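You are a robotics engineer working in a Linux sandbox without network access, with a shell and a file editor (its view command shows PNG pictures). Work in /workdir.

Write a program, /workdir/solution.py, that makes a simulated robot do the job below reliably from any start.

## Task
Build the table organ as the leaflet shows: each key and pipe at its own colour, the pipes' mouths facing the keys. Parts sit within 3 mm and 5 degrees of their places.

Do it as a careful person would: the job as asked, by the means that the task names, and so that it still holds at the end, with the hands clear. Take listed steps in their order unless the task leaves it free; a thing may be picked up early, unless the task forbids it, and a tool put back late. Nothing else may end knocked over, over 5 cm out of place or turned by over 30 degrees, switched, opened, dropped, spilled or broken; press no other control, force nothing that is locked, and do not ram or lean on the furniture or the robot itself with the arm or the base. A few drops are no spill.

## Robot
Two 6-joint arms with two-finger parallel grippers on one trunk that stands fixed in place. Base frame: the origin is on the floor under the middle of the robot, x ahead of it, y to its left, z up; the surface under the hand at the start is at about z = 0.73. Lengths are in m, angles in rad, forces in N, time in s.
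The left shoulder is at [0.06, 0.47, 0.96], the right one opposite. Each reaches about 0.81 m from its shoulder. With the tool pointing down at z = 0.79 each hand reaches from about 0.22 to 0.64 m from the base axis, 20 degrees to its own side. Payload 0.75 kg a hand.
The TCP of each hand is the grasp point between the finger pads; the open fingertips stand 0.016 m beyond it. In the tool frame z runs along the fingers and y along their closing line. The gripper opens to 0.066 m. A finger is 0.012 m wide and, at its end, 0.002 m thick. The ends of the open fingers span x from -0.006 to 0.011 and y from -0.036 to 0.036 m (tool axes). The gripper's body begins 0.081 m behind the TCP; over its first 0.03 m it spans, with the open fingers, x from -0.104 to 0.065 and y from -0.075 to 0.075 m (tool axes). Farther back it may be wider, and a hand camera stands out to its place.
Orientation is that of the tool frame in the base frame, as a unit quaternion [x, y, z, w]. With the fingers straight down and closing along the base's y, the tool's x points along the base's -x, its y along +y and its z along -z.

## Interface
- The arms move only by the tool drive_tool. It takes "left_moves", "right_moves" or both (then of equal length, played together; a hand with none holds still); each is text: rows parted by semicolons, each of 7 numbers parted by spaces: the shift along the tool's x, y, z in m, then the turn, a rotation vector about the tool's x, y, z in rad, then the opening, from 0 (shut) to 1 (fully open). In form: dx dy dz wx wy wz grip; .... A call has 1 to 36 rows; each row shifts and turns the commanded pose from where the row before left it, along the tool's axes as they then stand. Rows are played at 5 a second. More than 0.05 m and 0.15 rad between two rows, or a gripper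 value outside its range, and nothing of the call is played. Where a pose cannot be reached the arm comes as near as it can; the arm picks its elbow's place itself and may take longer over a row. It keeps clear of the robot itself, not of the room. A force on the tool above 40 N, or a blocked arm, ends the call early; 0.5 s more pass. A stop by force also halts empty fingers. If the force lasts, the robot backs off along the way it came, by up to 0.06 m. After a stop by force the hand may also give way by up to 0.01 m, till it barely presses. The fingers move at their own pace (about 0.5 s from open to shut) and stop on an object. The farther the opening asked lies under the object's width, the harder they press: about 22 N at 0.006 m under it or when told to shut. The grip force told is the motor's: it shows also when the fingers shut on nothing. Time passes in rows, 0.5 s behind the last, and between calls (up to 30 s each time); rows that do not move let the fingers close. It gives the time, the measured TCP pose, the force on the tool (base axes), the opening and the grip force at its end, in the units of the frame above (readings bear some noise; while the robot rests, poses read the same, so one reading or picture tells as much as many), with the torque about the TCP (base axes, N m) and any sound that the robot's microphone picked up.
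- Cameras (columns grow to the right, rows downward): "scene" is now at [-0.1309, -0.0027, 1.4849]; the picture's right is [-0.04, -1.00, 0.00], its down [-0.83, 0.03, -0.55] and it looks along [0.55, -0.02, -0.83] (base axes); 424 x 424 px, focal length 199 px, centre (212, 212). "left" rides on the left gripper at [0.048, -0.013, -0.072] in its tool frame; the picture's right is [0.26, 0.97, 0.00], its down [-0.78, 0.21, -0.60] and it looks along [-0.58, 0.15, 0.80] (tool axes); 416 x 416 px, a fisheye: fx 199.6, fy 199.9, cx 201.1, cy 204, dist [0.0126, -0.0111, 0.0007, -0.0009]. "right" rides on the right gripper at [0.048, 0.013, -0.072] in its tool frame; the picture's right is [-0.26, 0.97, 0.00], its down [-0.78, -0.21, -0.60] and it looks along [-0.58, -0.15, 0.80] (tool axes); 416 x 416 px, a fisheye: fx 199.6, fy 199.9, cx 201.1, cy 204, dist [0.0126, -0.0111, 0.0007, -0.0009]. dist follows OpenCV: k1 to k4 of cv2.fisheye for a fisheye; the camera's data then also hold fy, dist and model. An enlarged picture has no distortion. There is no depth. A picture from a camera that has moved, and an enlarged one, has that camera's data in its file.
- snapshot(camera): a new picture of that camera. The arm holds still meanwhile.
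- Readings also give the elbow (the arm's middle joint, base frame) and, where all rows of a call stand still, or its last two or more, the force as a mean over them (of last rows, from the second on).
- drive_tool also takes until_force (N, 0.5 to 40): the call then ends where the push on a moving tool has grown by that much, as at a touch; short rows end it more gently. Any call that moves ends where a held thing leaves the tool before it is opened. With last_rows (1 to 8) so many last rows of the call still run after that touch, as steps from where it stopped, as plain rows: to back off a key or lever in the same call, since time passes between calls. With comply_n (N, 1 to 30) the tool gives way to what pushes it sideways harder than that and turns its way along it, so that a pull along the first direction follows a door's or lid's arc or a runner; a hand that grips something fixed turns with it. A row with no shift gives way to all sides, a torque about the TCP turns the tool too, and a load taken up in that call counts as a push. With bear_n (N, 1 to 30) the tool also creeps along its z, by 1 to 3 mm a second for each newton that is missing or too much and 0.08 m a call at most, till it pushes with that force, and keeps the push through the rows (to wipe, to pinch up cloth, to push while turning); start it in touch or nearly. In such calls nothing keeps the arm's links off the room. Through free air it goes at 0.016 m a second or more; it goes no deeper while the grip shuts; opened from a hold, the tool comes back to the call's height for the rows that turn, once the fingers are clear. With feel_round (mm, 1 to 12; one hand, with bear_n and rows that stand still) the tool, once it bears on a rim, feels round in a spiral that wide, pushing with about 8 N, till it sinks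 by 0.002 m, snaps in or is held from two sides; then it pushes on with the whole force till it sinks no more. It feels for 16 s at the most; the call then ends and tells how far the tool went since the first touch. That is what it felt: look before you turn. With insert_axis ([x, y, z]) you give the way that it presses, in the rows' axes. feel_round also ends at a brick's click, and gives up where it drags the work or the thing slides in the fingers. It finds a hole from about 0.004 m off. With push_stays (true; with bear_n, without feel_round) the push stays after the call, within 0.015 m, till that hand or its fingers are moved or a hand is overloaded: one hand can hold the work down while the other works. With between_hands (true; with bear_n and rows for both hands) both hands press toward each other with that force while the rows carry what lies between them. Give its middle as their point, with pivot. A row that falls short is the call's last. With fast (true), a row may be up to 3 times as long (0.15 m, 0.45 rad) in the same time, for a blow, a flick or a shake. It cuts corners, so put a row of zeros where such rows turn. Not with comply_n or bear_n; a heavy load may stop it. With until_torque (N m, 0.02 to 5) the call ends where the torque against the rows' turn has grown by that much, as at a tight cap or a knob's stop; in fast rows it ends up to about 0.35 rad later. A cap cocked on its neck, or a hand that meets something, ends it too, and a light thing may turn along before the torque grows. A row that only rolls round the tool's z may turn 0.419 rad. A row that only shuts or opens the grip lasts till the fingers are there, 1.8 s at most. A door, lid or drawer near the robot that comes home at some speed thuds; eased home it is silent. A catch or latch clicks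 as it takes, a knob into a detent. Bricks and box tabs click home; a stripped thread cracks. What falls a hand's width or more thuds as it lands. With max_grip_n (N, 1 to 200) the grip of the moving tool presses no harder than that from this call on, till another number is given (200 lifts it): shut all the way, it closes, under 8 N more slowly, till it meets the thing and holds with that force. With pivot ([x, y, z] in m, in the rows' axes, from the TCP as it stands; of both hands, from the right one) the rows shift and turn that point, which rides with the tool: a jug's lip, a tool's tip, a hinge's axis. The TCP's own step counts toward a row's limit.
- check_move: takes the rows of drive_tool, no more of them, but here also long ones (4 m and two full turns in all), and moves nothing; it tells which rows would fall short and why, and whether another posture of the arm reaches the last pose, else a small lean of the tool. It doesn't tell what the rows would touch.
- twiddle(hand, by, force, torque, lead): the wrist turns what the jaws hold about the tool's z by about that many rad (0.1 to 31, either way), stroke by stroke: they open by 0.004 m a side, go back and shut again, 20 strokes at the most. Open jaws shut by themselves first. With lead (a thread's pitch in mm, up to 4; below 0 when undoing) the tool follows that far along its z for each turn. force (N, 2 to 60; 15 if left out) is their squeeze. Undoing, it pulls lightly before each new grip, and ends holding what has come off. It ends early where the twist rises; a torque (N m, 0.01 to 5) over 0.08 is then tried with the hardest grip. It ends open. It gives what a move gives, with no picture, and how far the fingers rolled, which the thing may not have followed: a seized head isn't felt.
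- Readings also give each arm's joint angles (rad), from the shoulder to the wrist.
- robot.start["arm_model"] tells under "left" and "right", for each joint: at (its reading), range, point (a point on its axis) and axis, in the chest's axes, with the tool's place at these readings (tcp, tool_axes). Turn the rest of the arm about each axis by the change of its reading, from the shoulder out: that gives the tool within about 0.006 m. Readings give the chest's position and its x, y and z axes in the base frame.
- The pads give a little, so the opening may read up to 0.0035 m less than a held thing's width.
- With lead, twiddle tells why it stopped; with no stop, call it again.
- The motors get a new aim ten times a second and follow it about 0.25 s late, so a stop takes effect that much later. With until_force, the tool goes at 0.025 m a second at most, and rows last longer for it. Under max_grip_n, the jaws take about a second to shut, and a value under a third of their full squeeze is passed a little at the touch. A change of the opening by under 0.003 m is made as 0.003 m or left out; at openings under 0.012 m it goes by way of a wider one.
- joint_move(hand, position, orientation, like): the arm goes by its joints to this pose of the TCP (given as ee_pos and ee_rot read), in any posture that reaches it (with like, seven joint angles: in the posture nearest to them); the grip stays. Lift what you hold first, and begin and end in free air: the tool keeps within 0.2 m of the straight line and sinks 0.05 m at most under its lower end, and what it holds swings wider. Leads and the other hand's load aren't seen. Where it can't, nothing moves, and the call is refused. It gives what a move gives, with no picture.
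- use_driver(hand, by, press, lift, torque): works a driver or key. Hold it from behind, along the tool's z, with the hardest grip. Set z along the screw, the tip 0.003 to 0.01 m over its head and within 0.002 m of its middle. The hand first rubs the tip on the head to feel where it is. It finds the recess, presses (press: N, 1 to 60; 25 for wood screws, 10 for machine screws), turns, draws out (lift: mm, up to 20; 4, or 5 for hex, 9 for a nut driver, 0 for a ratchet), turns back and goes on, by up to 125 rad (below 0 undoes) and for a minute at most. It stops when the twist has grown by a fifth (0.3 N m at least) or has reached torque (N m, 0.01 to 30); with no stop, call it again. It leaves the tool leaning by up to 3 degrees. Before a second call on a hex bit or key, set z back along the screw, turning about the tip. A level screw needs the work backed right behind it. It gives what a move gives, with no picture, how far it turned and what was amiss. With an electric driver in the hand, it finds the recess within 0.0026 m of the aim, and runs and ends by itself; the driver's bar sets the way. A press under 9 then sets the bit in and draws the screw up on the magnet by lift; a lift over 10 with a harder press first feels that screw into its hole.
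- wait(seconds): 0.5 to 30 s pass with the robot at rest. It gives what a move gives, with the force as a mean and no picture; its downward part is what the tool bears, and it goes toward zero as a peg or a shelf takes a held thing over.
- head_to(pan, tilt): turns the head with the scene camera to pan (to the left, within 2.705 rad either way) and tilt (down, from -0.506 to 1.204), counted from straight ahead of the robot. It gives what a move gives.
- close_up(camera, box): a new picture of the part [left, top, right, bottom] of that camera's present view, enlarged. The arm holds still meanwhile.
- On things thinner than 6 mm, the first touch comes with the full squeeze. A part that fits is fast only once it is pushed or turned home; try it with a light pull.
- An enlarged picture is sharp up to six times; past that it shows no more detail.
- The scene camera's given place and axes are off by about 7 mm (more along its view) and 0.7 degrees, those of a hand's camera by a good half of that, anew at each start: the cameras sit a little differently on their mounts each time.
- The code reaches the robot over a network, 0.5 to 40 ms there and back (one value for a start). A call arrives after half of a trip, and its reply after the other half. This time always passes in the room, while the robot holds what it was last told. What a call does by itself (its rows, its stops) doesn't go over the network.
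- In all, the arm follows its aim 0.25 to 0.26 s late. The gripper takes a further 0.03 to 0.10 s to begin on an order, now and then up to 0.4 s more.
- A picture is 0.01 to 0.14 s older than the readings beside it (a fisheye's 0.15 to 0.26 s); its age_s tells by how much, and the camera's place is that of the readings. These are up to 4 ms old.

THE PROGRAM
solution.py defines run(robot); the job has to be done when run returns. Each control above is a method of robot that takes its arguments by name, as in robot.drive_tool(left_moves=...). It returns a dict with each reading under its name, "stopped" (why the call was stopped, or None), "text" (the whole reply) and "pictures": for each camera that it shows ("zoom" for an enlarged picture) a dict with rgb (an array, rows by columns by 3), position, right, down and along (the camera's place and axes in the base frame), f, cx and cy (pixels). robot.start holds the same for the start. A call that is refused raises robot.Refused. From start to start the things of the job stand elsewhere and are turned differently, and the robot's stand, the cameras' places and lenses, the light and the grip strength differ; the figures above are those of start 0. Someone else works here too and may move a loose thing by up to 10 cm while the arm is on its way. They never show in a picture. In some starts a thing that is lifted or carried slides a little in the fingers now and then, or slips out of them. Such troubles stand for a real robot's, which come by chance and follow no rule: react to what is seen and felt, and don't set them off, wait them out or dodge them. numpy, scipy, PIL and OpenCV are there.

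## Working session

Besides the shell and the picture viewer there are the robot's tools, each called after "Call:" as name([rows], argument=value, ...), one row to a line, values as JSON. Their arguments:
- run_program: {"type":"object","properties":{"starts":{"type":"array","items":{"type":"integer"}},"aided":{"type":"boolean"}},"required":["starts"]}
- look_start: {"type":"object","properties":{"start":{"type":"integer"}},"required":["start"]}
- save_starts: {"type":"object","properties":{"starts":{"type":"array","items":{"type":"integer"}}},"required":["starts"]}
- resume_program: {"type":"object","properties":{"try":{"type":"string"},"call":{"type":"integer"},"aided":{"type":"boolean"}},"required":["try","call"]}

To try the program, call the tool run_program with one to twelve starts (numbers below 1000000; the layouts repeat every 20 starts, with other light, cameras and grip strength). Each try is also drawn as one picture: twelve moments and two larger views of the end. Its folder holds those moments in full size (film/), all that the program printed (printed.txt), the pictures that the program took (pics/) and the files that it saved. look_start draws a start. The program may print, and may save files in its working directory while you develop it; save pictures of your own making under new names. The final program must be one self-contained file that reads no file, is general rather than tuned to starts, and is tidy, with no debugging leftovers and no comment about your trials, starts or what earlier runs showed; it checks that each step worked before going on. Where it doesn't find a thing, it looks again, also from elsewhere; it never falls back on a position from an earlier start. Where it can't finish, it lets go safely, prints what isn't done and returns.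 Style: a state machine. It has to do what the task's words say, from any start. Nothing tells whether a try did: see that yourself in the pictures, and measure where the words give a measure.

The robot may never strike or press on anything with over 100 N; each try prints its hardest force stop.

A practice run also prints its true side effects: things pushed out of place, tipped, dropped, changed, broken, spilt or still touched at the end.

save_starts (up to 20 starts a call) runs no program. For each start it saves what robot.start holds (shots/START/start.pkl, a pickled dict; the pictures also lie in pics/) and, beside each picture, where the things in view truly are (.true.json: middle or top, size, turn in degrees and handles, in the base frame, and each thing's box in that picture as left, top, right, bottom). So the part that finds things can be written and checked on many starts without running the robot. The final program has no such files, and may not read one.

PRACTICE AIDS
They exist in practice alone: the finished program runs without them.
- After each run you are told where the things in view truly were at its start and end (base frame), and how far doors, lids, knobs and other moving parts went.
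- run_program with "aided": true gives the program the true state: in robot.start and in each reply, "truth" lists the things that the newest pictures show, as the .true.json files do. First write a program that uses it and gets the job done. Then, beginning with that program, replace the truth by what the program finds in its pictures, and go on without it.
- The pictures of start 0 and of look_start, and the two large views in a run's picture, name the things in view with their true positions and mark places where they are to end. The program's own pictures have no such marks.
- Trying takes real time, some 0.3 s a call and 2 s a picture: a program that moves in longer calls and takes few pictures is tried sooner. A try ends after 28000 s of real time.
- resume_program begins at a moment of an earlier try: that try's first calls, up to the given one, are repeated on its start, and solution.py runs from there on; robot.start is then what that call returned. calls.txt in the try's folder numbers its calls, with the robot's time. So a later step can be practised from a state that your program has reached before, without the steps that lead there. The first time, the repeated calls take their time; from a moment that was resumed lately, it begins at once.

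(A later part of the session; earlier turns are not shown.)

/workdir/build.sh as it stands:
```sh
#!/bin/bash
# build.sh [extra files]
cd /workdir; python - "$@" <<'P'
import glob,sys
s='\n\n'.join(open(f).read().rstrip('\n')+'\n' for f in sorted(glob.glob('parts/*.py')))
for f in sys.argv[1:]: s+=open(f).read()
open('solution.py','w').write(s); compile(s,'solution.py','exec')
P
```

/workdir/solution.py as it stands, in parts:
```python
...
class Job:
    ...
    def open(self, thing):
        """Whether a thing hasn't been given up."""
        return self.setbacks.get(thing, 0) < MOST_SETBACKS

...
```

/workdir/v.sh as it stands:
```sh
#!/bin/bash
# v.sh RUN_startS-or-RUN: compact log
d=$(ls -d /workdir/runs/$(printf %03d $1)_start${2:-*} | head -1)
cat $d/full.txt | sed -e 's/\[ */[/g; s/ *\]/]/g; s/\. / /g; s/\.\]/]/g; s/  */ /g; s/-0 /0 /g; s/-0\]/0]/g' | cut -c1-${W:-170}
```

```bash
cd /workdir && cat mock.py | cut -c1-330
```

```text
# kinematic stand-in for the robot: python mock.py [-v] [slip=p] [move=p] layout[:seed]...
exec(open('f2.py').read().split("if __name__")[0])
import io,contextlib,traceback
FRICTION=FRICTION*0; FRICTION_PER_LOAD=FRICTION*0; SAG_PER_LOAD=FRICTION*0; READING_STEP=0
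OPT=dict(slip=0.,move=0.,lean=.1,jam=.05)
class Mock:
    class Refused(Exception): pass
    def __init__(s,n,seed):
        Mock.now=s; s.n=n; s.rng=np.random.default_rng(seed*100+n); w=world(n); s.W=w.scene; s.start=w.robot.start; s.calls=0; s.hits={}; s.events=[]
        s.q={a:np.array(s.start[a+'_joint angles'])[JOINTS] for a in SIDES}; s.w={a:.066 for a in SIDES}; s.held={a:None for a in SIDES}
        s.T={t.name:t for t in [s.W.chest,s.W.stand]+s.W.parts}; s.moved=False; s.order=[]
        for p in s.W.parts:
            while p.T is None: s.scatter(p,np.array([.4,-.35]),.1,True)
    def ev(s,t): s.events.append(t); print('   ## %d %s'%(s.calls,t))
    def reply(s,stopped=None):
        s.calls+=1; r={'stopped':stopped,'text':''}
        for a in SIDES: r[a+'_joint angles']=np.insert(s.q[a],2,0); r[a+'_gripper_width']=s.w[a]
        return r
    def others(s,*but): return sum((t.boxes() for t in s.T.values() if t not in but),DECK)
    def scatter(s,p,xy,sd,rest=False):
        for k in range(3000):
            r=p.rests[0] if rest or p.kind!='pipe' and s.rng.random()<.35 else p.falls[s.rng.integers(len(p.falls))]
            yaw=yaw_of(p.T)+s.rng.normal(0,.3+k/300) if p.T is not None and p.kind=='bridge' else s.rng.uniform(-4,4)
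            T=flat(*xy+s.rng.normal(0,sd*(1+k/100),2),TABLE,yaw)@r.T@shift(*-p.surface.mean(0)*(r.axis is Z)); P=apply(T,p.surface)
            if P[:,0].min()>.25 and P[:,0].max()<.72 and np.abs(P[:,1]).max()<.55 and s.others(p).clearance(P)>.002 and p.shape.boxes.moved(T).clearance(apply(s.W.chest.T,s.W.chest.surface))>0: p.T=T; return
    def setq(s,a,q):
        s.q[a]=q; T=tool_at(a,q); h=s.held[a]; o='left' if a=='right' else 'right'
        if h and h[0].name=='chest':
            c=h[0]; hd=apply(h[1],FINGERTIP); st=(apply(T,FINGERTIP)-apply(c.T,hd))*[1,1,0]; s.W.put(c,trailed(c.T,hd,st))
        elif h: h[0].T=T@inv(h[1])
        mine=[h[0]] if h else []; pts=np.vstack([HAND_POINTS,finger_points(s.w[a])])
        for t in s.T.values():
            if t in mine or t.T is None: continue
            d=min(t.boxes().clearance(apply(T,pts),.01),t.boxes().clearance(np.linspace(*chain(a,q)[:2],11),.06)-LIMB_RADIUS)
            if t.name=='chest' and s.w[a]<.0185 and not h and abs(s.w[a]-.0176)<.001: d+=.012
            if h and h[0].name!='chest' and t.name not in('chest','pipe stand','pipe rack'): d=min(d,t.boxes().clearance(apply(h[0].T,h[0].surface),.01))
            if d<-.002: s.hit(a,t.name,d)
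        d=arm_room(a,q,pts,arm_boxes(o,s.q[o],s.w[o])+FIXTURES+DECK,.01)
        if d<-.002: s.hit(a,'robot',d)
    def hit(s,a,n,d):
        k=(a,n,s.calls//10)
        if k not in s.hits: s.ev('HIT %s %s %.0f'%(a,n,d*1e3))
        s.hits[k]=d
    def slip(s,a):
        h=s.held[a]
        if h and h[0].name!='chest' and not all(s.held.values()) and h[0].T[2,3]>.77 and s.rng.random()<OPT['slip'] and sum('slip' in e for e in s.events)<3:
            s.held[a]=None; s.w[a]=0.; s.scatter(h[0],apply(h[0].T,h[0].surface).mean(0)[:2],.025); s.ev('slip '+h[0].name); print('      lies at',apply(h[0].T,h[0].surface).mean(0).round(3),'in chest',apply(inv(s.W.chest.T)@h[0].T,h[0].surface).mean(0).round(3),'axes',h[0].T[:3,:3].T.round(1).tolist()); return 'left the tool'
    def joint_move(s,hand,position,orientation,like):
        a,b=s.q[hand],np.array(like)[JOINTS]
        if not s.moved and s.rng.random()<OPT['move'] and np.abs(a-b).max()>.3:
            c=[t for t in s.T.values() if getattr(t,'seat',None) is None and getattr(t,'kind','')!='pipe' and t is not s.W.stand and not any(h and h[0] is t for h in s.held.values()) and not s.W.riders(t)]
            for k in range(200 if c else 0):
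                t=c[s.rng.integers(len(c))]; T=shift(*s.rng.uniform(-.07,.07,2))@t.T@flat(0,0,0,s.rng.normal(0,.2)); P=apply(T,t.surface)
                if P[:,0].min()>.25 and P[:,0].max()<.74 and (s.others(t)+sum((arm_boxes(x,s.q[x],.066) for x in SIDES),arm_boxes(hand,b,.066))).clearance(P)>.012: t.T=T; s.moved=True; s.ev('moved '+t.name); break
        for t in np.linspace(0,1,int(np.abs(b-a).max()/.08)+2)[1:]: s.setq(hand,a+t*(b-a))
        return s.reply(s.slip(hand))
    def drive_tool(s,**k):
        (a,txt),=k.items(); a=a[:-6]; T=tool_at(a,s.q[a]); rows=[np.array(r.split(),float) for r in txt.split(';')]
        if len(rows)>36 or any(np.linalg.norm(r[:3])>.05 or np.linalg.norm(r[3:6])>.15 for r in rows): raise s.Refused('rows')
        for r in rows:
            T=T@from_twist(r[:6]); qs=postures(a,T)
            if np.abs(r[:6]).max()>1e-5: s.setq(a,min(qs,key=lambda q:np.abs(q-s.q[a]).sum()))
            s.fingers(a,r[6]*FULL_OPENING)
        return s.reply(s.slip(a) if len(rows)>2 else None)
    def fingers(s,a,w):
        T=tool_at(a,s.q[a]); h=s.held[a]
        if h and w>s.w[a]:
            s.held[a]=None; s.w[a]=w; p=h[0]
            if p.name=='chest' or any(x and x[0] is p for x in s.held.values()): return
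            D=inv(s.W.chest.T)@p.T; H=p.home_near(D); m=apply(D,p.feet)-apply(H,p.feet)
            if np.abs(m[:,:2]).max()<.0025 and m[:,2].max()<.009 and apart(D,H)[1]<.2:
                p.seat=H@pose(Rx(2.2*DEG)) if p.kind=='pipe' and s.rng.random()<OPT['lean'] else H; p.T=s.W.chest.T@p.seat; s.order.append(s.W.parts.index(p)); return
            for r in p.rests*(p.kind!='pipe')+p.falls:
                F=p.T@inv(r.T)
                if tilt_of(F)<30*DEG and apply(p.T,p.surface)[:,2].min()<TABLE+.006: p.T=levelled(F,TABLE)@r.T; return
            s.scatter(p,p.T[:2,3],.02); s.ev('let fall '+p.name)
        elif not h:
            if w<s.w[a]-1e-4 and w<.005:
                pad=apply(T,FINGERTIP-Z*.003)
                for t in s.W.parts+[s.W.chest]:
                    i=t.boxes().distances(pad).argmin()
                    if t.boxes().distances(pad)[i]<.004:
                        g=inv(t.T)@T
                        if t.name=='chest': s.w[a]=.0104
                        else:
                            g=t.squared(g); t.seat=None; ax=np.abs(g[:3,1]).argmax(); s.w[a]=(.0145 if t.kind=='key' and ax==2 else 2*t.shape.boxes.half[0][ax])-.001; t.T=T@inv(g)
                        s.held[a]=(t,g); return
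            s.w[a]=w
    def wait(s,seconds): return s.reply()
    def head_to(s,**k): return s.reply()
def _hand(sc,arm):
    arm.settle(); sc.robot.calls+=1; v=copy(sc.lens[arm.side]); v.T=arm.T@arm.mount; v.cov=HAND_ERROR; return v
def _aim(sc):
    sc.lens={k:View(p,sc.white[k]) for k,p in sc.robot.start['pictures'].items()}; v=sc.head=copy(sc.lens['scene'])
    v.T=v.read=pose(np.array([[0,-1,0],[-np.sin(.9),0,-np.cos(.9)],[np.cos(.9),0,-np.sin(.9)]]).T,v.T[:3,3]); v.focal=v.focal*3.3; v.centre=np.array([636.,300.]); v.image=np.zeros((600,1272,1),'u1'); v.cov=spread(1.5,.15)
def _measure(sc,view,thing,cov,T=None,least=.5,in_hand=False,fewest=20):
    R=sc.robot; T=thing.T if T is None else T; true=R.T[thing.name].T; seen=inv(view.T)@T; cov=cov if in_hand else cov+carried(view.cov,seen)
    if getattr(thing,'kind','')=='bridge': true=min((true,true@pose(Rz(np.pi))),key=lambda A:apart(A,T)[1])
    share=.95; cover=sc.cover(view,thing); shape=sc.shape_of(thing); best=min(thing.twins,key=lambda w:apart(true@w,T)[1])
    if not np.allclose(best,np.eye(4)): true=true@best; share=.75
    line=Outline(view,shape,inv(view.T)@true,cover); n=(line.inner!=line.outer).sum(); xi=to_twist(inv(T)@true); S=np.linalg.inv(cov+spread(1,.4))
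    if n<21 or xi@S@xi>30: return None
    J=edge_jacobian(view,line,inv(view.T)@true)*np.sqrt(line.weight)[:,None]
    return Fit(true@from_twist(R.rng.normal(0,[.00015]*3+[.0005]*3)),J.T@J,true,np.linalg.inv(cov+1e-14*np.eye(6)),int(n*share),n)
def _find(sc,view,thing,fallen=False):
    T=sc.robot.T[thing.name].T
    if tilt_of(T)>.5 and not fallen: return None
    if tilt_of(T)>.5 and len(thing.twins)>1 and sc.robot.rng.random()<.6:
        ok=[T@w for w in thing.twins if abs((T@w)[2,2]-T[2,2])<.1]; T=ok[sc.robot.rng.integers(len(ok))]
    f=_measure(sc,view,thing,ROUGHLY,T)
    if f: f.share=.9
    return f
def _offsets(sc,sights,head=None):
    if head: sc.calibrated=True; sc.chest.T=sc.robot.W.chest.T.copy()
def _count(sc,*a): sc.robot.calls+=1; return sc.head
Scene.hand_view=_hand; Scene.aim_head=_aim; Scene.head_view=_count; Scene.overview=_count; Scene.measure=_measure; Scene.find=_find; Scene.fit_offsets=_offsets; Scene.fit_mount=lambda *a:None
def _clutter(sc,v): sc.clutter=Boxes.of(((.78,-.6,TABLE),(.9,.6,1.)))
Scene.mark_clutter=_clutter
def _table(sc,v): sc.table=np.array([(.29,-.7),(.72,.52)] if sc.robot.n in(9,10) else [(.275,-.68),(.72,.61)])
Scene.mark_table=_table; Scene.mark_deck=lambda *a:None
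def _support(f,view,T,cover):
    R=Mock.now; name=next(p.name for p in R.job.scene.parts if p.front is f); rays=apply(T,f.points)
    s=np.mean((f.facing(T,cover)>.25)*view.covers(view.project(rays)))*(.8 if apart(view.T@T,R.T[name].T)[1]<.7 else -.8)
    return s if abs(s)>SURE/2 else 0.
Front.support=_support
def _wrap(cls,name,after):
    old=getattr(cls,name)
    def new(*a,**k):
        r=old(*a,**k); after(r,*a,**k); return r
    setattr(cls,name,new)
def _desc(h): g=h.grasp.T; return '%s tip%s z%s q%s gap%.0f cost%.2f'%(h.arm.side,(apply(g,FINGERTIP)*1e3).round(0),g[:3,2].round(1),h.qs[0].round(1),h.gap*1e3,h.cost)
_wrap(Planner,'first_hold',lambda h,s,p,*a:print('[%d] %s:'%(s.scene.robot.calls,p.name),_desc(h)))
_wrap(Planner,'next_holds',lambda hs,s,a:(print('  next',' | '.join(_desc(h) for h in hs)),s.scene.robot.events.append('swap') if len(hs)==2 else 0))
_wrap(Planner,'pull',lambda r,s:r and s.scene.robot.ev('pull %s'%((r[1].T-r[0].T)[:2,3]*1e3).round(0)))
_wrap(Worker,'examine',lambda r,w,p:print('  examined',p.name,p.support))
_wrap(Worker,'set_down',lambda r,w,a,k:w.robot.ev('aside'))
_wrap(Job,'count',lambda r,j,t:isinstance(t,(Trouble,str)) or traceback.print_exc(file=sys.stdout))
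def trial(n,seed,verbose):
    R=Mock(n,seed); t=time.time(); buf=io.StringIO()
    with contextlib.redirect_stdout(buf):
        try: J=R.job=Job(R); J.run()
        except Exception: traceback.print_exc(file=sys.stdout)
    txt=buf.getvalue(); open('tmp/mock_%d_%d.txt'%(n,seed),'w').write(txt)
    bad=[p.name for p in R.W.parts if p.seat is None or not in_place(p,p.seat)]; E=R.events
    from collections import Counter
    print('%d:%d'%(n,seed),'OK' if not bad else 'FAIL %s'%bad[:3],'calls',R.calls,'%.0fs'%(time.time()-t),'swaps',E.count('swap'),'aside',E.count('aside'),[e for e in E if e not in('swap','aside')][:8],
          dict(Counter(l[9:60] for l in txt.splitlines() if l.startswith('Setback') and not any(w in l for w in('left the tool',"pipe doesn't sit")))),'TRACEBACK'*('Traceback' in txt),flush=True)
    if verbose: print(txt)
    return R,J
if __name__=='__main__':
    for a in sys.argv[1:]:
        if '=' in a: OPT[a.split('=')[0]]=float(a.split('=')[1])
        elif a!='-v': trial(int(a.split(':')[0]),int((a+':0').split(':')[1]),'-v' in sys.argv)
```

```bash
cd /workdir && ./build.sh dev/debug.py dev/todo.py; cat dev/todo.py | head -20; rm -rf tmp/parts_034; cp -r parts tmp/parts_034; python -c "import ast;ast.parse(open('solution.py').read())"; df -h . | tail -1; cat v2.sh
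```

```text
TODO=range(18)
/dev/vda        252G  9.8G   72G  12% /
#!/bin/bash
# v2.sh RUN START: terse log
W=400 /workdir/v.sh $1 $2 | grep -vE "^ [0-9]+ \[|onchest.*[0-9] $" | sed -E 's/ q\[[^]]*\]//g; s/ cost/ c/g; s/tip//g; s/right \[/R[/g; s/left \[/L[/g; s/; the commanded pose.*//; s/ x\[[^]]* (-?)[0-9.]+\]/ x\1/g; s/gap/g/g; s/joint_move it found.*//; s/ off \[.*//' | cut -c1-${W:-130}
```

Call:
run_program(starts=[177,200,201,202,203,204,205,208,209,214,217,218])

```text
start 177: the program ran to its end; ended at 1230 s after 1295 calls; force stops 0; side effects: none; picture: runs/034_start177/film.png
truly, at the start (base frame, m): organ wind chest middle [0.441, -0.096, 0.769], turned -88.0 degrees; black key rail middle [0.24, -0.09, 0.748], turned -89.0 degrees; pipe rack board middle [0.299, -0.12, 0.75], turned -89.0 degrees; red organ key middle [0.477, -0.391, 0.738], turned -80.0 degrees; orange organ key middle [0.345, -0.51, 0.738], turned -96.0 degrees; yellow organ key middle [0.476, -0.53, 0.738], turned -108.0 degrees; green organ key middle [0.288, -0.335, 0.738], turned -96.0 degrees; teal organ key middle [0.23, -0.453, 0.738], turned -17.0 degrees; blue organ key middle [0.465, -0.459, 0.738], turned -65.0 degrees; purple organ key middle [0.354, -0.413, 0.738], turned -112.0 degrees; pink organ key middle [0.466, -0.325, 0.738], turned -106.0 degrees; red lipped organ pipe middle [0.36, 0.249, 0.841], turned -64.0 degrees; orange lipped organ pipe middle [0.324, 0.36, 0.833], turned -86.0 degrees; yellow lipped organ pipe middle [0.377, 0.193, 0.825], turned -67.0 degrees; green lipped organ pipe middle [0.342, 0.304, 0.821], turned -52.0 degrees; teal lipped organ pipe middle [0.273, 0.283, 0.815], turned -78.0 degrees
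truly, at the end (base frame, m): organ wind chest middle [0.441, -0.097, 0.769], turned -88.0 degrees; black key rail middle [0.432, -0.097, 0.805], turned 92.0 degrees; pipe rack board middle [0.497, -0.095, 0.806], turned -88.0 degrees; red organ key middle [0.395, 0.028, 0.804], turned -87.0 degrees; orange organ key middle [0.397, -0.009, 0.804], turned -87.0 degrees; yellow organ key middle [0.398, -0.044, 0.804], turned -88.0 degrees; green organ key middle [0.399, -0.081, 0.804], turned -88.0 degrees; teal organ key middle [0.401, -0.117, 0.804], turned -88.0 degrees; blue organ key middle [0.403, -0.152, 0.804], turned -88.0 degrees; purple organ key middle [0.405, -0.188, 0.804], turned -88.0 degrees; pink organ key middle [0.405, -0.225, 0.804], turned -88.0 degrees; red lipped organ pipe middle [0.49, 0.032, 0.891], turned -87.0 degrees; orange lipped organ pipe middle [0.492, -0.004, 0.883], turned -88.0 degrees; yellow lipped organ pipe middle [0.493, -0.041, 0.875], turned -87.0 degrees; green lipped organ pipe middle [0.495, -0.076, 0.872], turned -87.0 degrees; teal lipped organ pipe middle [0.496, -0.112, 0.865], turned -88.0 degrees
Setback: the teal key isn't where it was.
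Setback: the teal pipe doesn't sit right.
The organ is built.

start 200: the program ran to its end; ended at 1202 s after 1181 calls; force stops 0; side effects: none; picture: runs/034_start200/film.png
truly, at the start (base frame, m): organ wind chest middle [0.497, -0.026, 0.769], turned 87.0 degrees; black key rail middle [0.271, 0.009, 0.748], turned -91.0 degrees; pipe rack board middle [0.358, -0.001, 0.75], turned -95.0 degrees; red organ key middle [0.597, -0.285, 0.738], turned -168.0 degrees; orange organ key middle [0.373, -0.339, 0.738], turned -80.0 degrees; yellow organ key middle [0.498, -0.514, 0.738], turned -172.0 degrees; green organ key middle [0.317, -0.236, 0.738], turned -97.0 degrees; teal organ key middle [0.336, -0.468, 0.738], turned -174.0 degrees; blue organ key middle [0.466, -0.332, 0.738], turned 154.0 degrees; purple organ key middle [0.333, -0.287, 0.738], turned -88.0 degrees; pink organ key middle [0.488, -0.251, 0.738], turned -85.0 degrees; red lipped organ pipe middle [0.448, 0.271, 0.841], turned -81.0 degrees; orange lipped organ pipe middle [0.445, 0.388, 0.833], turned -103.0 degrees; yellow lipped organ pipe middle [0.449, 0.213, 0.825], turned -84.0 degrees; green lipped organ pipe middle [0.447, 0.329, 0.821], turned -69.0 degrees; teal lipped organ pipe middle [0.374, 0.328, 0.815], turned -95.0 degrees
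truly, at the end (base frame, m): organ wind chest middle [0.497, -0.026, 0.769], turned 87.0 degrees; black key rail middle [0.505, -0.026, 0.805], turned -93.0 degrees; pipe rack board middle [0.442, -0.024, 0.806], turned -93.0 degrees; red organ key middle [0.532, -0.154, 0.804], turned 87.0 degrees; orange organ key middle [0.533, -0.118, 0.804], turned 87.0 degrees; yellow organ key middle [0.535, -0.082, 0.804], turned 87.0 degrees; green organ key middle [0.537, -0.045, 0.804], turned 87.0 degrees; teal organ key middle [0.539, -0.011, 0.804], turned 87.0 degrees; blue organ key middle [0.539, 0.025, 0.804], turned 87.0 degrees; purple organ key middle [0.542, 0.062, 0.804], turned 87.0 degrees; pink organ key middle [0.543, 0.097, 0.804], turned 87.0 degrees; red lipped organ pipe middle [0.437, -0.149, 0.891], turned 87.0 degrees; orange lipped organ pipe middle [0.439, -0.113, 0.883], turned 87.0 degrees; yellow lipped organ pipe middle [0.44, -0.077, 0.875], turned 87.0 degrees; green lipped organ pipe middle [0.442, -0.041, 0.872], turned 87.0 degrees; teal lipped organ pipe middle [0.444, -0.005, 0.865], turned 87.0 degrees
Setback: the pink key can't be taken to its place as it is held.
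The organ is built.

start 201: the program ran to its end; ended at 1376 s after 1429 calls; force stops 0; side effects: none; picture: runs/034_start201/film.png
truly, at the start (base frame, m): organ wind chest middle [0.45, -0.051, 0.769], turned -89.0 degrees; black key rail middle [0.225, 0.056, 0.748], turned -91.0 degrees; pipe rack board middle [0.282, 0.026, 0.75], turned -92.0 degrees; red organ key middle [0.457, -0.342, 0.738], turned -75.0 degrees; orange organ key middle [0.286, -0.421, 0.738], turned -82.0 degrees; yellow organ key middle [0.483, -0.553, 0.738], turned 108.0 degrees; green organ key middle [0.249, -0.194, 0.738], turned -91.0 degrees; teal organ key middle [0.303, -0.5, 0.738], turned 90.0 degrees; blue organ key middle [0.435, -0.399, 0.738], turned -101.0 degrees; purple organ key middle [0.33, -0.268, 0.738], turned -84.0 degrees; pink organ key middle [0.451, -0.284, 0.738], turned -105.0 degrees; red lipped organ pipe middle [0.517, 0.313, 0.841], turned -54.0 degrees; orange lipped organ pipe middle [0.463, 0.415, 0.833], turned -76.0 degrees; yellow lipped organ pipe middle [0.545, 0.262, 0.825], turned -57.0 degrees; green lipped organ pipe middle [0.49, 0.364, 0.821], turned -42.0 degrees; teal lipped organ pipe middle [0.426, 0.33, 0.815], turned -68.0 degrees
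truly, at the end (base frame, m): organ wind chest middle [0.451, -0.052, 0.769], turned -89.0 degrees; black key rail middle [0.444, -0.052, 0.805], turned -89.0 degrees; pipe rack board middle [0.508, -0.051, 0.806], turned -89.0 degrees; red organ key middle [0.409, 0.073, 0.804], turned -89.0 degrees; orange organ key middle [0.409, 0.037, 0.804], turned -89.0 degrees; yellow organ key middle [0.41, 0.002, 0.804], turned -89.0 degrees; green organ key middle [0.411, -0.034, 0.804], turned -89.0 degrees; teal organ key middle [0.412, -0.07, 0.804], turned -89.0 degrees; blue organ key middle [0.413, -0.107, 0.804], turned -89.0 degrees; purple organ key middle [0.413, -0.142, 0.804], turned -89.0 degrees; pink organ key middle [0.413, -0.179, 0.804], turned -89.0 degrees; red lipped organ pipe middle [0.504, 0.075, 0.891], turned -89.0 degrees; orange lipped organ pipe middle [0.505, 0.039, 0.883], turned -90.0 degrees; yellow lipped organ pipe middle [0.505, 0.003, 0.875], turned -88.0 degrees; green lipped organ pipe middle [0.506, -0.033, 0.872], turned -89.0 degrees; teal lipped organ pipe middle [0.507, -0.069, 0.865], turned -89.0 degrees
Setback: the blue pipe doesn't sit right.
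Setback: the pink pipe doesn't go in.
Setback: the pink pipe doesn't go in.
Setback: the pink pipe doesn't go in.
The organ is built.

start 202: the program ran to its end; ended at 1505 s after 1561 calls; force stops 0; side effects: none; picture: runs/034_start202/film.png
truly, at the start (base frame, m): organ wind chest middle [0.482, 0.022, 0.769], turned -92.0 degrees; black key rail middle [0.259, 0.022, 0.748], turned -91.0 degrees; pipe rack board middle [0.342, 0.027, 0.75], turned -85.0 degrees; red organ key middle [0.532, -0.27, 0.738], turned -80.0 degrees; orange organ key middle [0.461, -0.406, 0.738], turned -96.0 degrees; yellow organ key middle [0.515, -0.485, 0.738], turned -178.0 degrees; green organ key middle [0.362, -0.231, 0.738], turned -106.0 degrees; teal organ key middle [0.278, -0.462, 0.738], turned 36.0 degrees; blue organ key middle [0.506, -0.341, 0.738], turned -114.0 degrees; purple organ key middle [0.378, -0.33, 0.738], turned -81.0 degrees; pink organ key middle [0.477, -0.203, 0.738], turned -100.0 degrees; red lipped organ pipe middle [0.549, 0.339, 0.841], turned -65.0 degrees; orange lipped organ pipe middle [0.515, 0.451, 0.833], turned -87.0 degrees; yellow lipped organ pipe middle [0.567, 0.284, 0.825], turned -68.0 degrees; green lipped organ pipe middle [0.532, 0.395, 0.821], turned -53.0 degrees; teal lipped organ pipe middle [0.463, 0.374, 0.815], turned -79.0 degrees
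truly, at the end (base frame, m): organ wind chest middle [0.482, 0.022, 0.769], turned -92.0 degrees; black key rail middle [0.475, 0.022, 0.805], turned -92.0 degrees; pipe rack board middle [0.539, 0.02, 0.806], turned -92.0 degrees; red organ key middle [0.448, 0.149, 0.804], turned -93.0 degrees; orange organ key middle [0.446, 0.114, 0.804], turned -92.0 degrees; yellow organ key middle [0.444, 0.078, 0.804], turned -92.0 degrees; green organ key middle [0.442, 0.041, 0.804], turned -92.0 degrees; teal organ key middle [0.442, 0.005, 0.804], turned -92.0 degrees; blue organ key middle [0.441, -0.03, 0.804], turned -92.0 degrees; purple organ key middle [0.439, -0.066, 0.804], turned -92.0 degrees; pink organ key middle [0.438, -0.102, 0.804], turned -92.0 degrees; red lipped organ pipe middle [0.542, 0.146, 0.891], turned -94.0 degrees; orange lipped organ pipe middle [0.54, 0.11, 0.883], turned -92.0 degrees; yellow lipped organ pipe middle [0.539, 0.074, 0.875], turned -92.0 degrees; green lipped organ pipe middle [0.538, 0.038, 0.872], turned -92.0 degrees; teal lipped organ pipe middle [0.537, 0.002, 0.865], turned -93.0 degrees
Setback: the red key isn't where it was.
Setback: the red key can't be taken to its place as it is held.
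Setback: the orange key can't be taken to its place as it is held.
Setback: the pink key has left the hand.
Setback: the right arm was stopped: stopped (right hand): the held thing left the tool; the commanded pose is now the measured one.
Setback: the left arm was stopped: stopped in row 7 (left hand): the held thing left the tool; the commanded pose is now the measured one.
Setback: the blue pipe doesn't go in.
Setback: the purple pipe doesn't go in.
Setback: the purple pipe doesn't go in.
Setback: the purple pipe doesn't go in.
The organ is built.

start 203: the program ran to its end; ended at 1312 s after 1375 calls; force stops 0; side effects: none; picture: runs/034_start203/film.png
truly, at the start (base frame, m): organ wind chest middle [0.487, 0.013, 0.769], turned -91.0 degrees; black key rail middle [0.278, -0.01, 0.748], turned -89.0 degrees; pipe rack board middle [0.358, 0.013, 0.75], turned -90.0 degrees; red organ key middle [0.454, -0.296, 0.738], turned -92.0 degrees; orange organ key middle [0.347, -0.377, 0.738], turned -63.0 degrees; yellow organ key middle [0.491, -0.453, 0.738], turned 158.0 degrees; green organ key middle [0.325, -0.222, 0.738], turned 110.0 degrees; teal organ key middle [0.286, -0.492, 0.738], turned 144.0 degrees; blue organ key middle [0.562, -0.329, 0.738], turned -117.0 degrees; purple organ key middle [0.301, -0.294, 0.738], turned -73.0 degrees; pink organ key middle [0.562, -0.229, 0.738], turned 3.0 degrees; red lipped organ pipe middle [0.471, 0.332, 0.841], turned -74.0 degrees; orange lipped organ pipe middle [0.455, 0.448, 0.833], turned -96.0 degrees; yellow lipped organ pipe middle [0.479, 0.275, 0.825], turned -77.0 degrees; green lipped organ pipe middle [0.463, 0.389, 0.821], turned -62.0 degrees; teal lipped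 organ pipe middle [0.391, 0.38, 0.815], turned -88.0 degrees
truly, at the end (base frame, m): organ wind chest middle [0.487, 0.013, 0.769], turned -91.0 degrees; black key rail middle [0.48, 0.013, 0.805], turned -91.0 degrees; pipe rack board middle [0.543, 0.012, 0.806], turned -91.0 degrees; red organ key middle [0.448, 0.139, 0.804], turned -91.0 degrees; orange organ key middle [0.449, 0.104, 0.804], turned -91.0 degrees; yellow organ key middle [0.448, 0.068, 0.804], turned -90.0 degrees; green organ key middle [0.447, 0.031, 0.804], turned -90.0 degrees; teal organ key middle [0.447, -0.005, 0.804], turned -91.0 degrees; blue organ key middle [0.446, -0.041, 0.804], turned -90.0 degrees; purple organ key middle [0.446, -0.077, 0.804], turned -91.0 degrees; pink organ key middle [0.447, -0.112, 0.804], turned -91.0 degrees; red lipped organ pipe middle [0.543, 0.138, 0.891], turned -90.0 degrees; orange lipped organ pipe middle [0.543, 0.103, 0.883], turned -90.0 degrees; yellow lipped organ pipe middle [0.542, 0.067, 0.875], turned -91.0 degrees; green lipped organ pipe middle [0.542, 0.03, 0.872], turned -91.0 degrees; teal lipped organ pipe middle [0.541, -0.006, 0.865], turned -91.0 degrees
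Setback: the teal key isn't where it was.
Setback: the yellow pipe doesn't sit right.
The organ is built.

start 204: the program ran to its end; ended at 1420 s after 1471 calls; force stops 0; side effects: none; picture: runs/034_start204/film.png
truly, at the start (base frame, m): organ wind chest middle [0.491, -0.014, 0.769], turned -87.0 degrees; black key rail middle [0.263, -0.049, 0.748], turned -88.0 degrees; pipe rack board middle [0.326, 0.024, 0.75], turned -92.0 degrees; red organ key middle [0.601, -0.303, 0.738], turned -62.0 degrees; orange organ key middle [0.354, -0.395, 0.738], turned -96.0 degrees; yellow organ key middle [0.562, -0.482, 0.738], turned -30.0 degrees; green organ key middle [0.363, -0.254, 0.738], turned -96.0 degrees; teal organ key middle [0.441, -0.523, 0.738], turned 109.0 degrees; blue organ key middle [0.517, -0.33, 0.738], turned -12.0 degrees; purple organ key middle [0.361, -0.312, 0.738], turned -82.0 degrees; pink organ key middle [0.483, -0.229, 0.738], turned 76.0 degrees; red lipped organ pipe middle [0.586, 0.307, 0.841], turned -89.0 degrees; orange lipped organ pipe middle [0.6, 0.423, 0.833], turned -111.0 degrees; yellow lipped organ pipe middle [0.58, 0.25, 0.825], turned -92.0 degrees; green lipped organ pipe middle [0.593, 0.365, 0.821], turned -77.0 degrees; teal lipped organ pipe middle [0.522, 0.374, 0.815], turned -103.0 degrees
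truly, at the end (base frame, m): organ wind chest middle [0.491, -0.014, 0.769], turned -87.0 degrees; black key rail middle [0.484, -0.014, 0.805], turned -87.0 degrees; pipe rack board middle [0.548, -0.011, 0.806], turned -87.0 degrees; red organ key middle [0.446, 0.111, 0.804], turned -88.0 degrees; orange organ key middle [0.448, 0.074, 0.804], turned -88.0 degrees; yellow organ key middle [0.449, 0.038, 0.804], turned -87.0 degrees; green organ key middle [0.45, 0.002, 0.804], turned -87.0 degrees; teal organ key middle [0.453, -0.034, 0.804], turned -87.0 degrees; blue organ key middle [0.455, -0.07, 0.804], turned -87.0 degrees; purple organ key middle [0.456, -0.105, 0.804], turned -88.0 degrees; pink organ key middle [0.458, -0.141, 0.804], turned -87.0 degrees; red lipped organ pipe middle [0.54, 0.115, 0.891], turned -87.0 degrees; orange lipped organ pipe middle [0.542, 0.079, 0.883], turned -87.0 degrees; yellow lipped organ pipe middle [0.544, 0.043, 0.875], turned -87.0 degrees; green lipped organ pipe middle [0.545, 0.007, 0.872], turned -87.0 degrees; teal lipped organ pipe middle [0.547, -0.029, 0.865], turned -87.0 degrees
Setback: the red key can't be taken to its place as it is held.
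Setback: the green pipe doesn't go in.
Setback: the green pipe doesn't sit right.
Setback: the yellow pipe doesn't go in.
The organ is built.

start 205: the program ran to its end; ended at 1194 s after 1210 calls; force stops 0; side effects: none; picture: runs/034_start205/film.png
truly, at the start (base frame, m): organ wind chest middle [0.493, -0.05, 0.769], turned -90.0 degrees; black key rail middle [0.265, -0.043, 0.748], turned -96.0 degrees; pipe rack board middle [0.352, -0.054, 0.75], turned -98.0 degrees; red organ key middle [0.494, -0.343, 0.738], turned -112.0 degrees; orange organ key middle [0.376, -0.391, 0.738], turned -99.0 degrees; yellow organ key middle [0.425, -0.525, 0.738], turned -41.0 degrees; green organ key middle [0.359, -0.256, 0.738], turned 88.0 degrees; teal organ key middle [0.283, -0.375, 0.738], turned -8.0 degrees; blue organ key middle [0.49, -0.452, 0.738], turned 179.0 degrees; purple organ key middle [0.369, -0.327, 0.738], turned -97.0 degrees; pink organ key middle [0.469, -0.266, 0.738], turned 78.0 degrees; red lipped organ pipe middle [0.455, 0.23, 0.841], turned -88.0 degrees; orange lipped organ pipe middle [0.467, 0.346, 0.833], turned -110.0 degrees; yellow lipped organ pipe middle [0.449, 0.172, 0.825], turned -91.0 degrees; green lipped organ pipe middle [0.461, 0.288, 0.821], turned -76.0 degrees; teal lipped organ pipe middle [0.389, 0.295, 0.815], turned -102.0 degrees
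truly, at the end (base frame, m): organ wind chest middle [0.493, -0.05, 0.769], turned -90.0 degrees; black key rail middle [0.486, -0.05, 0.805], turned 90.0 degrees; pipe rack board middle [0.549, -0.05, 0.806], turned -90.0 degrees; red organ key middle [0.452, 0.075, 0.804], turned -90.0 degrees; orange organ key middle [0.453, 0.041, 0.804], turned -90.0 degrees; yellow organ key middle [0.453, 0.004, 0.804], turned -90.0 degrees; green organ key middle [0.454, -0.031, 0.804], turned -90.0 degrees; teal organ key middle [0.453, -0.069, 0.804], turned -90.0 degrees; blue organ key middle [0.454, -0.105, 0.804], turned -90.0 degrees; purple organ key middle [0.454, -0.14, 0.804], turned -90.0 degrees; pink organ key middle [0.453, -0.175, 0.804], turned -90.0 degrees; red lipped organ pipe middle [0.548, 0.076, 0.891], turned -90.0 degrees; orange lipped organ pipe middle [0.548, 0.04, 0.883], turned -90.0 degrees; yellow lipped organ pipe middle [0.548, 0.004, 0.875], turned -90.0 degrees; green lipped organ pipe middle [0.548, -0.032, 0.872], turned -90.0 degrees; teal lipped organ pipe middle [0.548, -0.068, 0.865], turned -90.0 degrees
The organ is built.

start 208: the program ran to its end; ended at 1305 s after 1290 calls; force stops 0; side effects: none; picture: runs/034_start208/film.png
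truly, at the start (base frame, m): organ wind chest middle [0.44, -0.062, 0.769], turned -93.0 degrees; black key rail middle [0.222, 0.103, 0.748], turned -87.0 degrees; pipe rack board middle [0.287, -0.056, 0.75], turned -87.0 degrees; red organ key middle [0.494, -0.342, 0.738], turned -107.0 degrees; orange organ key middle [0.299, -0.406, 0.738], turned 112.0 degrees; yellow organ key middle [0.5, -0.499, 0.738], turned 36.0 degrees; green organ key middle [0.254, -0.293, 0.738], turned -75.0 degrees; teal organ key middle [0.296, -0.477, 0.738], turned -61.0 degrees; blue organ key middle [0.457, -0.403, 0.738], turned -79.0 degrees; purple organ key middle [0.36, -0.341, 0.738], turned -73.0 degrees; pink organ key middle [0.517, -0.281, 0.738], turned 75.0 degrees; red lipped organ pipe middle [0.439, 0.271, 0.841], turned -80.0 degrees; orange lipped organ pipe middle [0.435, 0.388, 0.833], turned -102.0 degrees; yellow lipped organ pipe middle [0.441, 0.213, 0.825], turned -83.0 degrees; green lipped organ pipe middle [0.437, 0.329, 0.821], turned -68.0 degrees; teal lipped organ pipe middle [0.365, 0.327, 0.815], turned -94.0 degrees
truly, at the end (base frame, m): organ wind chest middle [0.44, -0.063, 0.769], turned -93.0 degrees; black key rail middle [0.431, -0.063, 0.805], turned -93.0 degrees; pipe rack board middle [0.496, -0.067, 0.806], turned 87.0 degrees; red organ key middle [0.405, 0.064, 0.804], turned -93.0 degrees; orange organ key middle [0.405, 0.028, 0.804], turned -93.0 degrees; yellow organ key middle [0.403, -0.007, 0.804], turned -93.0 degrees; green organ key middle [0.4, -0.043, 0.804], turned -93.0 degrees; teal organ key middle [0.398, -0.08, 0.804], turned -93.0 degrees; blue organ key middle [0.396, -0.115, 0.804], turned -93.0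 degrees; purple organ key middle [0.394, -0.152, 0.804], turned -93.0 degrees; pink organ key middle [0.394, -0.187, 0.804], turned -93.0 degrees; red lipped organ pipe middle [0.501, 0.059, 0.891], turned -93.0 degrees; orange lipped organ pipe middle [0.499, 0.023, 0.883], turned -92.0 degrees; yellow lipped organ pipe middle [0.497, -0.013, 0.875], turned -93.0 degrees; green lipped organ pipe middle [0.495, -0.049, 0.872], turned -93.0 degrees; teal lipped organ pipe middle [0.494, -0.084, 0.865], turned -93.0 degrees
Setback: the red key doesn't go in.
Setback: the red pipe doesn't sit right.
The organ is built.

start 209: the program ran to its end; ended at 1807 s after 1642 calls; force stops 0; side effects: none; picture: runs/034_start209/film.png
truly, at the start (base frame, m): organ wind chest middle [0.617, -0.064, 0.769], turned 8.0 degrees; black key rail middle [0.315, -0.192, 0.748], turned -95.0 degrees; pipe rack board middle [0.398, -0.116, 0.75], turned -91.0 degrees; red organ key middle [0.632, -0.419, 0.738], turned -69.0 degrees; orange organ key middle [0.369, -0.506, 0.738], turned 97.0 degrees; yellow organ key middle [0.612, -0.662, 0.738], turned 167.0 degrees; green organ key middle [0.354, -0.396, 0.738], turned -73.0 degrees; teal organ key middle [0.376, -0.577, 0.738], turned 57.0 degrees; blue organ key middle [0.516, -0.585, 0.738], turned -36.0 degrees; purple organ key middle [0.43, -0.452, 0.738], turned -93.0 degrees; pink organ key middle [0.607, -0.278, 0.738], turned 90.0 degrees; red lipped organ pipe middle [0.545, 0.199, 0.841], turned -73.0 degrees; orange lipped organ pipe middle [0.527, 0.315, 0.833], turned -95.0 degrees; yellow lipped organ pipe middle [0.553, 0.142, 0.825], turned -76.0 degrees; green lipped organ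 pipe middle [0.536, 0.256, 0.821], turned -61.0 degrees; teal lipped organ pipe middle [0.465, 0.246, 0.815], turned -87.0 degrees
truly, at the end (base frame, m): organ wind chest middle [0.437, -0.033, 0.769], turned 1.0 degrees; black key rail middle [0.438, -0.041, 0.805], turned 1.0 degrees; pipe rack board middle [0.436, 0.023, 0.806], turned -178.0 degrees; red organ key middle [0.313, -0.076, 0.804], turned 1.0 degrees; orange organ key middle [0.348, -0.076, 0.804], turned 1.0 degrees; yellow organ key middle [0.385, -0.074, 0.804], turned 1.0 degrees; green organ key middle [0.42, -0.074, 0.804], turned 1.0 degrees; teal organ key middle [0.457, -0.072, 0.804], turned 2.0 degrees; blue organ key middle [0.492, -0.072, 0.804], turned 1.0 degrees; purple organ key middle [0.528, -0.071, 0.804], turned 2.0 degrees; pink organ key middle [0.564, -0.07, 0.804], turned 2.0 degrees; red lipped organ pipe middle [0.309, 0.018, 0.891], turned 2.0 degrees; orange lipped organ pipe middle [0.346, 0.019, 0.883], turned 1.0 degrees; yellow lipped organ pipe middle [0.382, 0.021, 0.875], turned 1.0 degrees; green lipped organ pipe middle [0.418, 0.021, 0.872], turned 2.0 degrees; teal lipped organ pipe middle [0.454, 0.022, 0.865], turned 6.0 degrees
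Setback: the blue key isn't where it was.
Setback: the pink key can't be taken to its place as it is held.
Setback: the orange pipe doesn't sit right.
Setback: the purple pipe can't be taken to its place as it is held.
Setback: the teal pipe can't be taken to its place as it is held.
Setback: the red pipe doesn't sit right.
Setback: the pink pipe doesn't sit right.
The organ is built.

start 214: the program ran to its end; ended at 329 s after 263 calls; force stops 0; side effects: none; picture: runs/034_start214/film.png
truly, at the start (base frame, m): organ wind chest middle [0.551, 0.0, 0.769], turned 156.0 degrees; black key rail middle [0.24, 0.034, 0.748], turned -92.0 degrees; pipe rack board middle [0.299, -0.08, 0.75], turned -92.0 degrees; red organ key middle [0.464, -0.342, 0.738], turned -96.0 degrees; orange organ key middle [0.25, -0.441, 0.738], turned 176.0 degrees; yellow organ key middle [0.457, -0.453, 0.738], turned 95.0 degrees; green organ key middle [0.275, -0.28, 0.738], turned -84.0 degrees; teal organ key middle [0.441, -0.534, 0.738], turned 73.0 degrees; blue organ key middle [0.432, -0.397, 0.738], turned -89.0 degrees; purple organ key middle [0.246, -0.326, 0.738], turned -91.0 degrees; pink organ key middle [0.375, -0.218, 0.738], turned -30.0 degrees; red lipped organ pipe middle [0.402, 0.3, 0.841], turned -70.0 degrees; orange lipped organ pipe middle [0.377, 0.414, 0.833], turned -92.0 degrees; yellow lipped organ pipe middle [0.414, 0.244, 0.825], turned -73.0 degrees; green lipped organ pipe middle [0.39, 0.357, 0.821], turned -58.0 degrees; teal lipped organ pipe middle [0.319, 0.343, 0.815], turned -84.0 degrees
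truly, at the end (base frame, m): organ wind chest middle [0.494, 0.013, 0.769], turned 158.0 degrees; black key rail middle [0.24, 0.034, 0.748], turned -92.0 degrees; pipe rack board middle [0.474, -0.698, 0.75], turned 180.0 degrees; red organ key middle [0.627, 0.002, 0.804], turned 158.0 degrees; orange organ key middle [0.247, -0.445, 0.738], turned 175.0 degrees; yellow organ key middle [0.457, -0.453, 0.738], turned 95.0 degrees; green organ key middle [0.275, -0.28, 0.738], turned -84.0 degrees; teal organ key middle [0.441, -0.534, 0.738], turned 73.0 degrees; blue organ key middle [0.432, -0.397, 0.738], turned -89.0 degrees; purple organ key middle [0.246, -0.326, 0.738], turned -91.0 degrees; pink organ key middle [0.375, -0.218, 0.738], turned -30.0 degrees; red lipped organ pipe middle [0.402, 0.3, 0.841], turned -70.0 degrees; orange lipped organ pipe middle [0.377, 0.414, 0.833], turned -92.0 degrees; yellow lipped organ pipe middle [0.414, 0.244, 0.825], turned -73.0 degrees; green lipped organ pipe middle [0.39, 0.357, 0.821], turned -58.0 degrees; teal lipped organ pipe middle [0.319, 0.343, 0.815], turned -84.0 degrees
Setback: the red key can't be taken to its place as it is held.
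Setback: there is no room to put the orange key down.
Setback: there is no room to put the orange key down.
Setback: there is no room to put the orange key down.
Setback: there is no room to put the orange key down.
Setback: there is no room to put the orange key down.
Setback: there is no room to put the orange key down.
Setback: there is no room to put the orange key down.
Setback: there is no room to put the orange key down.
Setback: there is no room to put the orange key down.
Setback: there is no room to put the orange key down.
Setback: there is no room to put the orange key down.
Not in place: orange key, yellow key, green key, teal key, blue key, purple key, pink key, key rail, pipe rack, red pipe, orange pipe, yellow pipe, green pipe, teal pipe, blue pipe, purple pipe, pink

start 217: the program ran to its end; ended at 1229 s after 1277 calls; force stops 0; side effects: none; picture: runs/034_start217/film.png
truly, at the start (base frame, m): organ wind chest middle [0.441, -0.097, 0.769], turned -88.0 degrees; black key rail middle [0.24, -0.09, 0.748], turned -89.0 degrees; pipe rack board middle [0.299, -0.12, 0.75], turned -89.0 degrees; red organ key middle [0.477, -0.391, 0.738], turned -80.0 degrees; orange organ key middle [0.345, -0.51, 0.738], turned -96.0 degrees; yellow organ key middle [0.476, -0.53, 0.738], turned -108.0 degrees; green organ key middle [0.288, -0.335, 0.738], turned -96.0 degrees; teal organ key middle [0.23, -0.453, 0.738], turned -17.0 degrees; blue organ key middle [0.465, -0.46, 0.738], turned -65.0 degrees; purple organ key middle [0.354, -0.413, 0.738], turned -112.0 degrees; pink organ key middle [0.466, -0.325, 0.738], turned -106.0 degrees; red lipped organ pipe middle [0.36, 0.249, 0.841], turned -64.0 degrees;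 orange lipped organ pipe middle [0.325, 0.36, 0.833], turned -86.0 degrees; yellow lipped organ pipe middle [0.377, 0.193, 0.825], turned -67.0 degrees; green lipped organ pipe middle [0.342, 0.304, 0.821], turned -52.0 degrees; teal lipped organ pipe middle [0.273, 0.282, 0.815], turned -78.0 degrees
truly, at the end (base frame, m): organ wind chest middle [0.441, -0.097, 0.769], turned -88.0 degrees; black key rail middle [0.433, -0.097, 0.805], turned 92.0 degrees; pipe rack board middle [0.497, -0.094, 0.806], turned -88.0 degrees; red organ key middle [0.395, 0.028, 0.804], turned -87.0 degrees; orange organ key middle [0.396, -0.009, 0.804], turned -88.0 degrees; yellow organ key middle [0.399, -0.044, 0.804], turned -88.0 degrees; green organ key middle [0.399, -0.081, 0.804], turned -87.0 degrees; teal organ key middle [0.402, -0.116, 0.804], turned -87.0 degrees; blue organ key middle [0.403, -0.153, 0.804], turned -88.0 degrees; purple organ key middle [0.405, -0.188, 0.804], turned -88.0 degrees; pink organ key middle [0.407, -0.224, 0.804], turned -88.0 degrees; red lipped organ pipe middle [0.49, 0.031, 0.891], turned -88.0 degrees; orange lipped organ pipe middle [0.492, -0.005, 0.883], turned -87.0 degrees; yellow lipped organ pipe middle [0.493, -0.041, 0.875], turned -87.0 degrees; green lipped organ pipe middle [0.495, -0.076, 0.872], turned -88.0 degrees; teal lipped organ pipe middle [0.497, -0.112, 0.865], turned -88.0 degrees
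Setback: the pink key isn't where it was.
The organ is built.

start 218: the program ran to its end; ended at 1563 s after 1536 calls; force stops 0; side effects: none; picture: runs/034_start218/film.png
truly, at the start (base frame, m): organ wind chest middle [0.529, -0.015, 0.769], turned -177.0 degrees; black key rail middle [0.215, 0.072, 0.748], turned -89.0 degrees; pipe rack board middle [0.302, -0.027, 0.75], turned -95.0 degrees; red organ key middle [0.549, -0.377, 0.738], turned 10.0 degrees; orange organ key middle [0.246, -0.388, 0.738], turned -117.0 degrees; yellow organ key middle [0.423, -0.531, 0.738], turned -125.0 degrees; green organ key middle [0.269, -0.292, 0.738], turned -134.0 degrees; teal organ key middle [0.313, -0.526, 0.738], turned 21.0 degrees; blue organ key middle [0.443, -0.394, 0.738], turned -73.0 degrees; purple organ key middle [0.392, -0.334, 0.738], turned 96.0 degrees; pink organ key middle [0.45, -0.236, 0.738], turned -125.0 degrees; red lipped organ pipe middle [0.548, 0.215, 0.841], turned -57.0 degrees; orange lipped organ pipe middle [0.5, 0.321, 0.833], turned -79.0 degrees; yellow lipped organ pipe middle [0.573, 0.163, 0.825], turned -60.0 degrees; green lipped organ pipe middle [0.524, 0.268, 0.821], turned -45.0 degrees; teal lipped organ pipe middle [0.459, 0.239, 0.815], turned -71.0 degrees
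truly, at the end (base frame, m): organ wind chest middle [0.43, -0.019, 0.769], turned 169.0 degrees; black key rail middle [0.432, -0.012, 0.805], turned -11.0 degrees; pipe rack board middle [0.419, -0.074, 0.806], turned 169.0 degrees; red organ key middle [0.562, -0.003, 0.804], turned 169.0 degrees; orange organ key middle [0.527, 0.003, 0.804], turned 169.0 degrees; yellow organ key middle [0.491, 0.01, 0.804], turned 169.0 degrees; green organ key middle [0.456, 0.017, 0.804], turned 169.0 degrees; teal organ key middle [0.421, 0.024, 0.804], turned 169.0 degrees; blue organ key middle [0.384, 0.031, 0.804], turned 170.0 degrees; purple organ key middle [0.35, 0.036, 0.804], turned 169.0 degrees; pink organ key middle [0.314, 0.044, 0.804], turned 169.0 degrees; red lipped organ pipe middle [0.544, -0.096, 0.891], turned 169.0 degrees; orange lipped organ pipe middle [0.509, -0.089, 0.883], turned 169.0 degrees; yellow lipped organ pipe middle [0.473, -0.083, 0.875], turned 169.0 degrees; green lipped organ pipe middle [0.438, -0.076, 0.872], turned 169.0 degrees; teal lipped organ pipe middle [0.402, -0.069, 0.865], turned 169.0 degrees
Setback: the blue key doesn't sit right.
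Setback: the orange pipe doesn't sit right.
Setback: the yellow pipe doesn't sit right.
Setback: the green pipe doesn't sit right.
The organ is built.
```

```bash
cd /workdir; ./v2.sh 34 214 | tail -45
```

```text
survey [15] missing [] chest [543.06 9.08] 157.4
calibrated [78] [array([-19., -7., 4., 35., 30., -16]), array([-5., -7., 11., 15., -7., 5])] [array([0.7, 0.7, -3.2, -1.6, -3.7, -
 nofit 84 green pipe 0.41 49
 nofit 84 green pipe 0.34 33
survey [84] missing [] chest [548.95 3.24] 157.1
pull [84] L[170 56 -7] z[0 0 -1] x g7 c0.18 [-69.78 3.01]
aside [84] pipe rack R[0 0 28] z[0 0 -1] x g16 c0.00
 closed [101] w31.0
 set down [115] [469.17 -696.72 824.5]
survey [121] missing [] chest [548.96 3.25] 157.1
pull [121] L[170 56 -7] z[0 0 -1] x g7 c0.18 [-69.78 3.01]
 closed [138] w10.3
survey [149] missing [] chest [491.74 14.9] 158.5
[152 191s] red key: R[0 -14 5] z[0 0 -1] x g16 c0.06
 closed [170] w18.7
 next [173] 
Setback: the red key can't be taken to its place as it is held.
 set down [179] [466.29 -301.14 798.57]
survey [186] missing [] chest [491.73 14.9] 158.5
[189 228s] red key: R[0 32 8] z[0 -0.7 -0.7] x- g16 c0.92
 closed [204] w18.7
 next [207] R[0 33 8] z[0 -0.7 -0.7] x- g9 c1.61
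[240 273s] orange key: R[0 -14 6] z[0.2 0 -1] x g7 c1.56
 closed [255] w19.1
Setback: there is no room to put the orange key down.
Setback: there is no room to put the orange key down.
Setback: there is no room to put the orange key down.
Setback: there is no room to put the orange key down.
Setback: there is no room to put the orange key down.
Setback: there is no room to put the orange key down.
Setback: there is no room to put the orange key down.
Setback: there is no room to put the orange key down.
Setback: there is no room to put the orange key down.
Setback: there is no room to put the orange key down.
Setback: there is no room to put the orange key down.
Setback: there is no room to put the orange key down.
Setback: there is no room to put the orange key down.
Setback: there is no room to put the orange key down.
Setback: there is no room to put the orange key down.
Setback: there is no room to put the orange key down.
Setback: there is no room to put the orange key down.
Not in place: orange key, yellow key, green key, teal key, blue key, purple key, pink key, key rail, pipe rack, red pipe, orange p
real 501s cpu 119s
```

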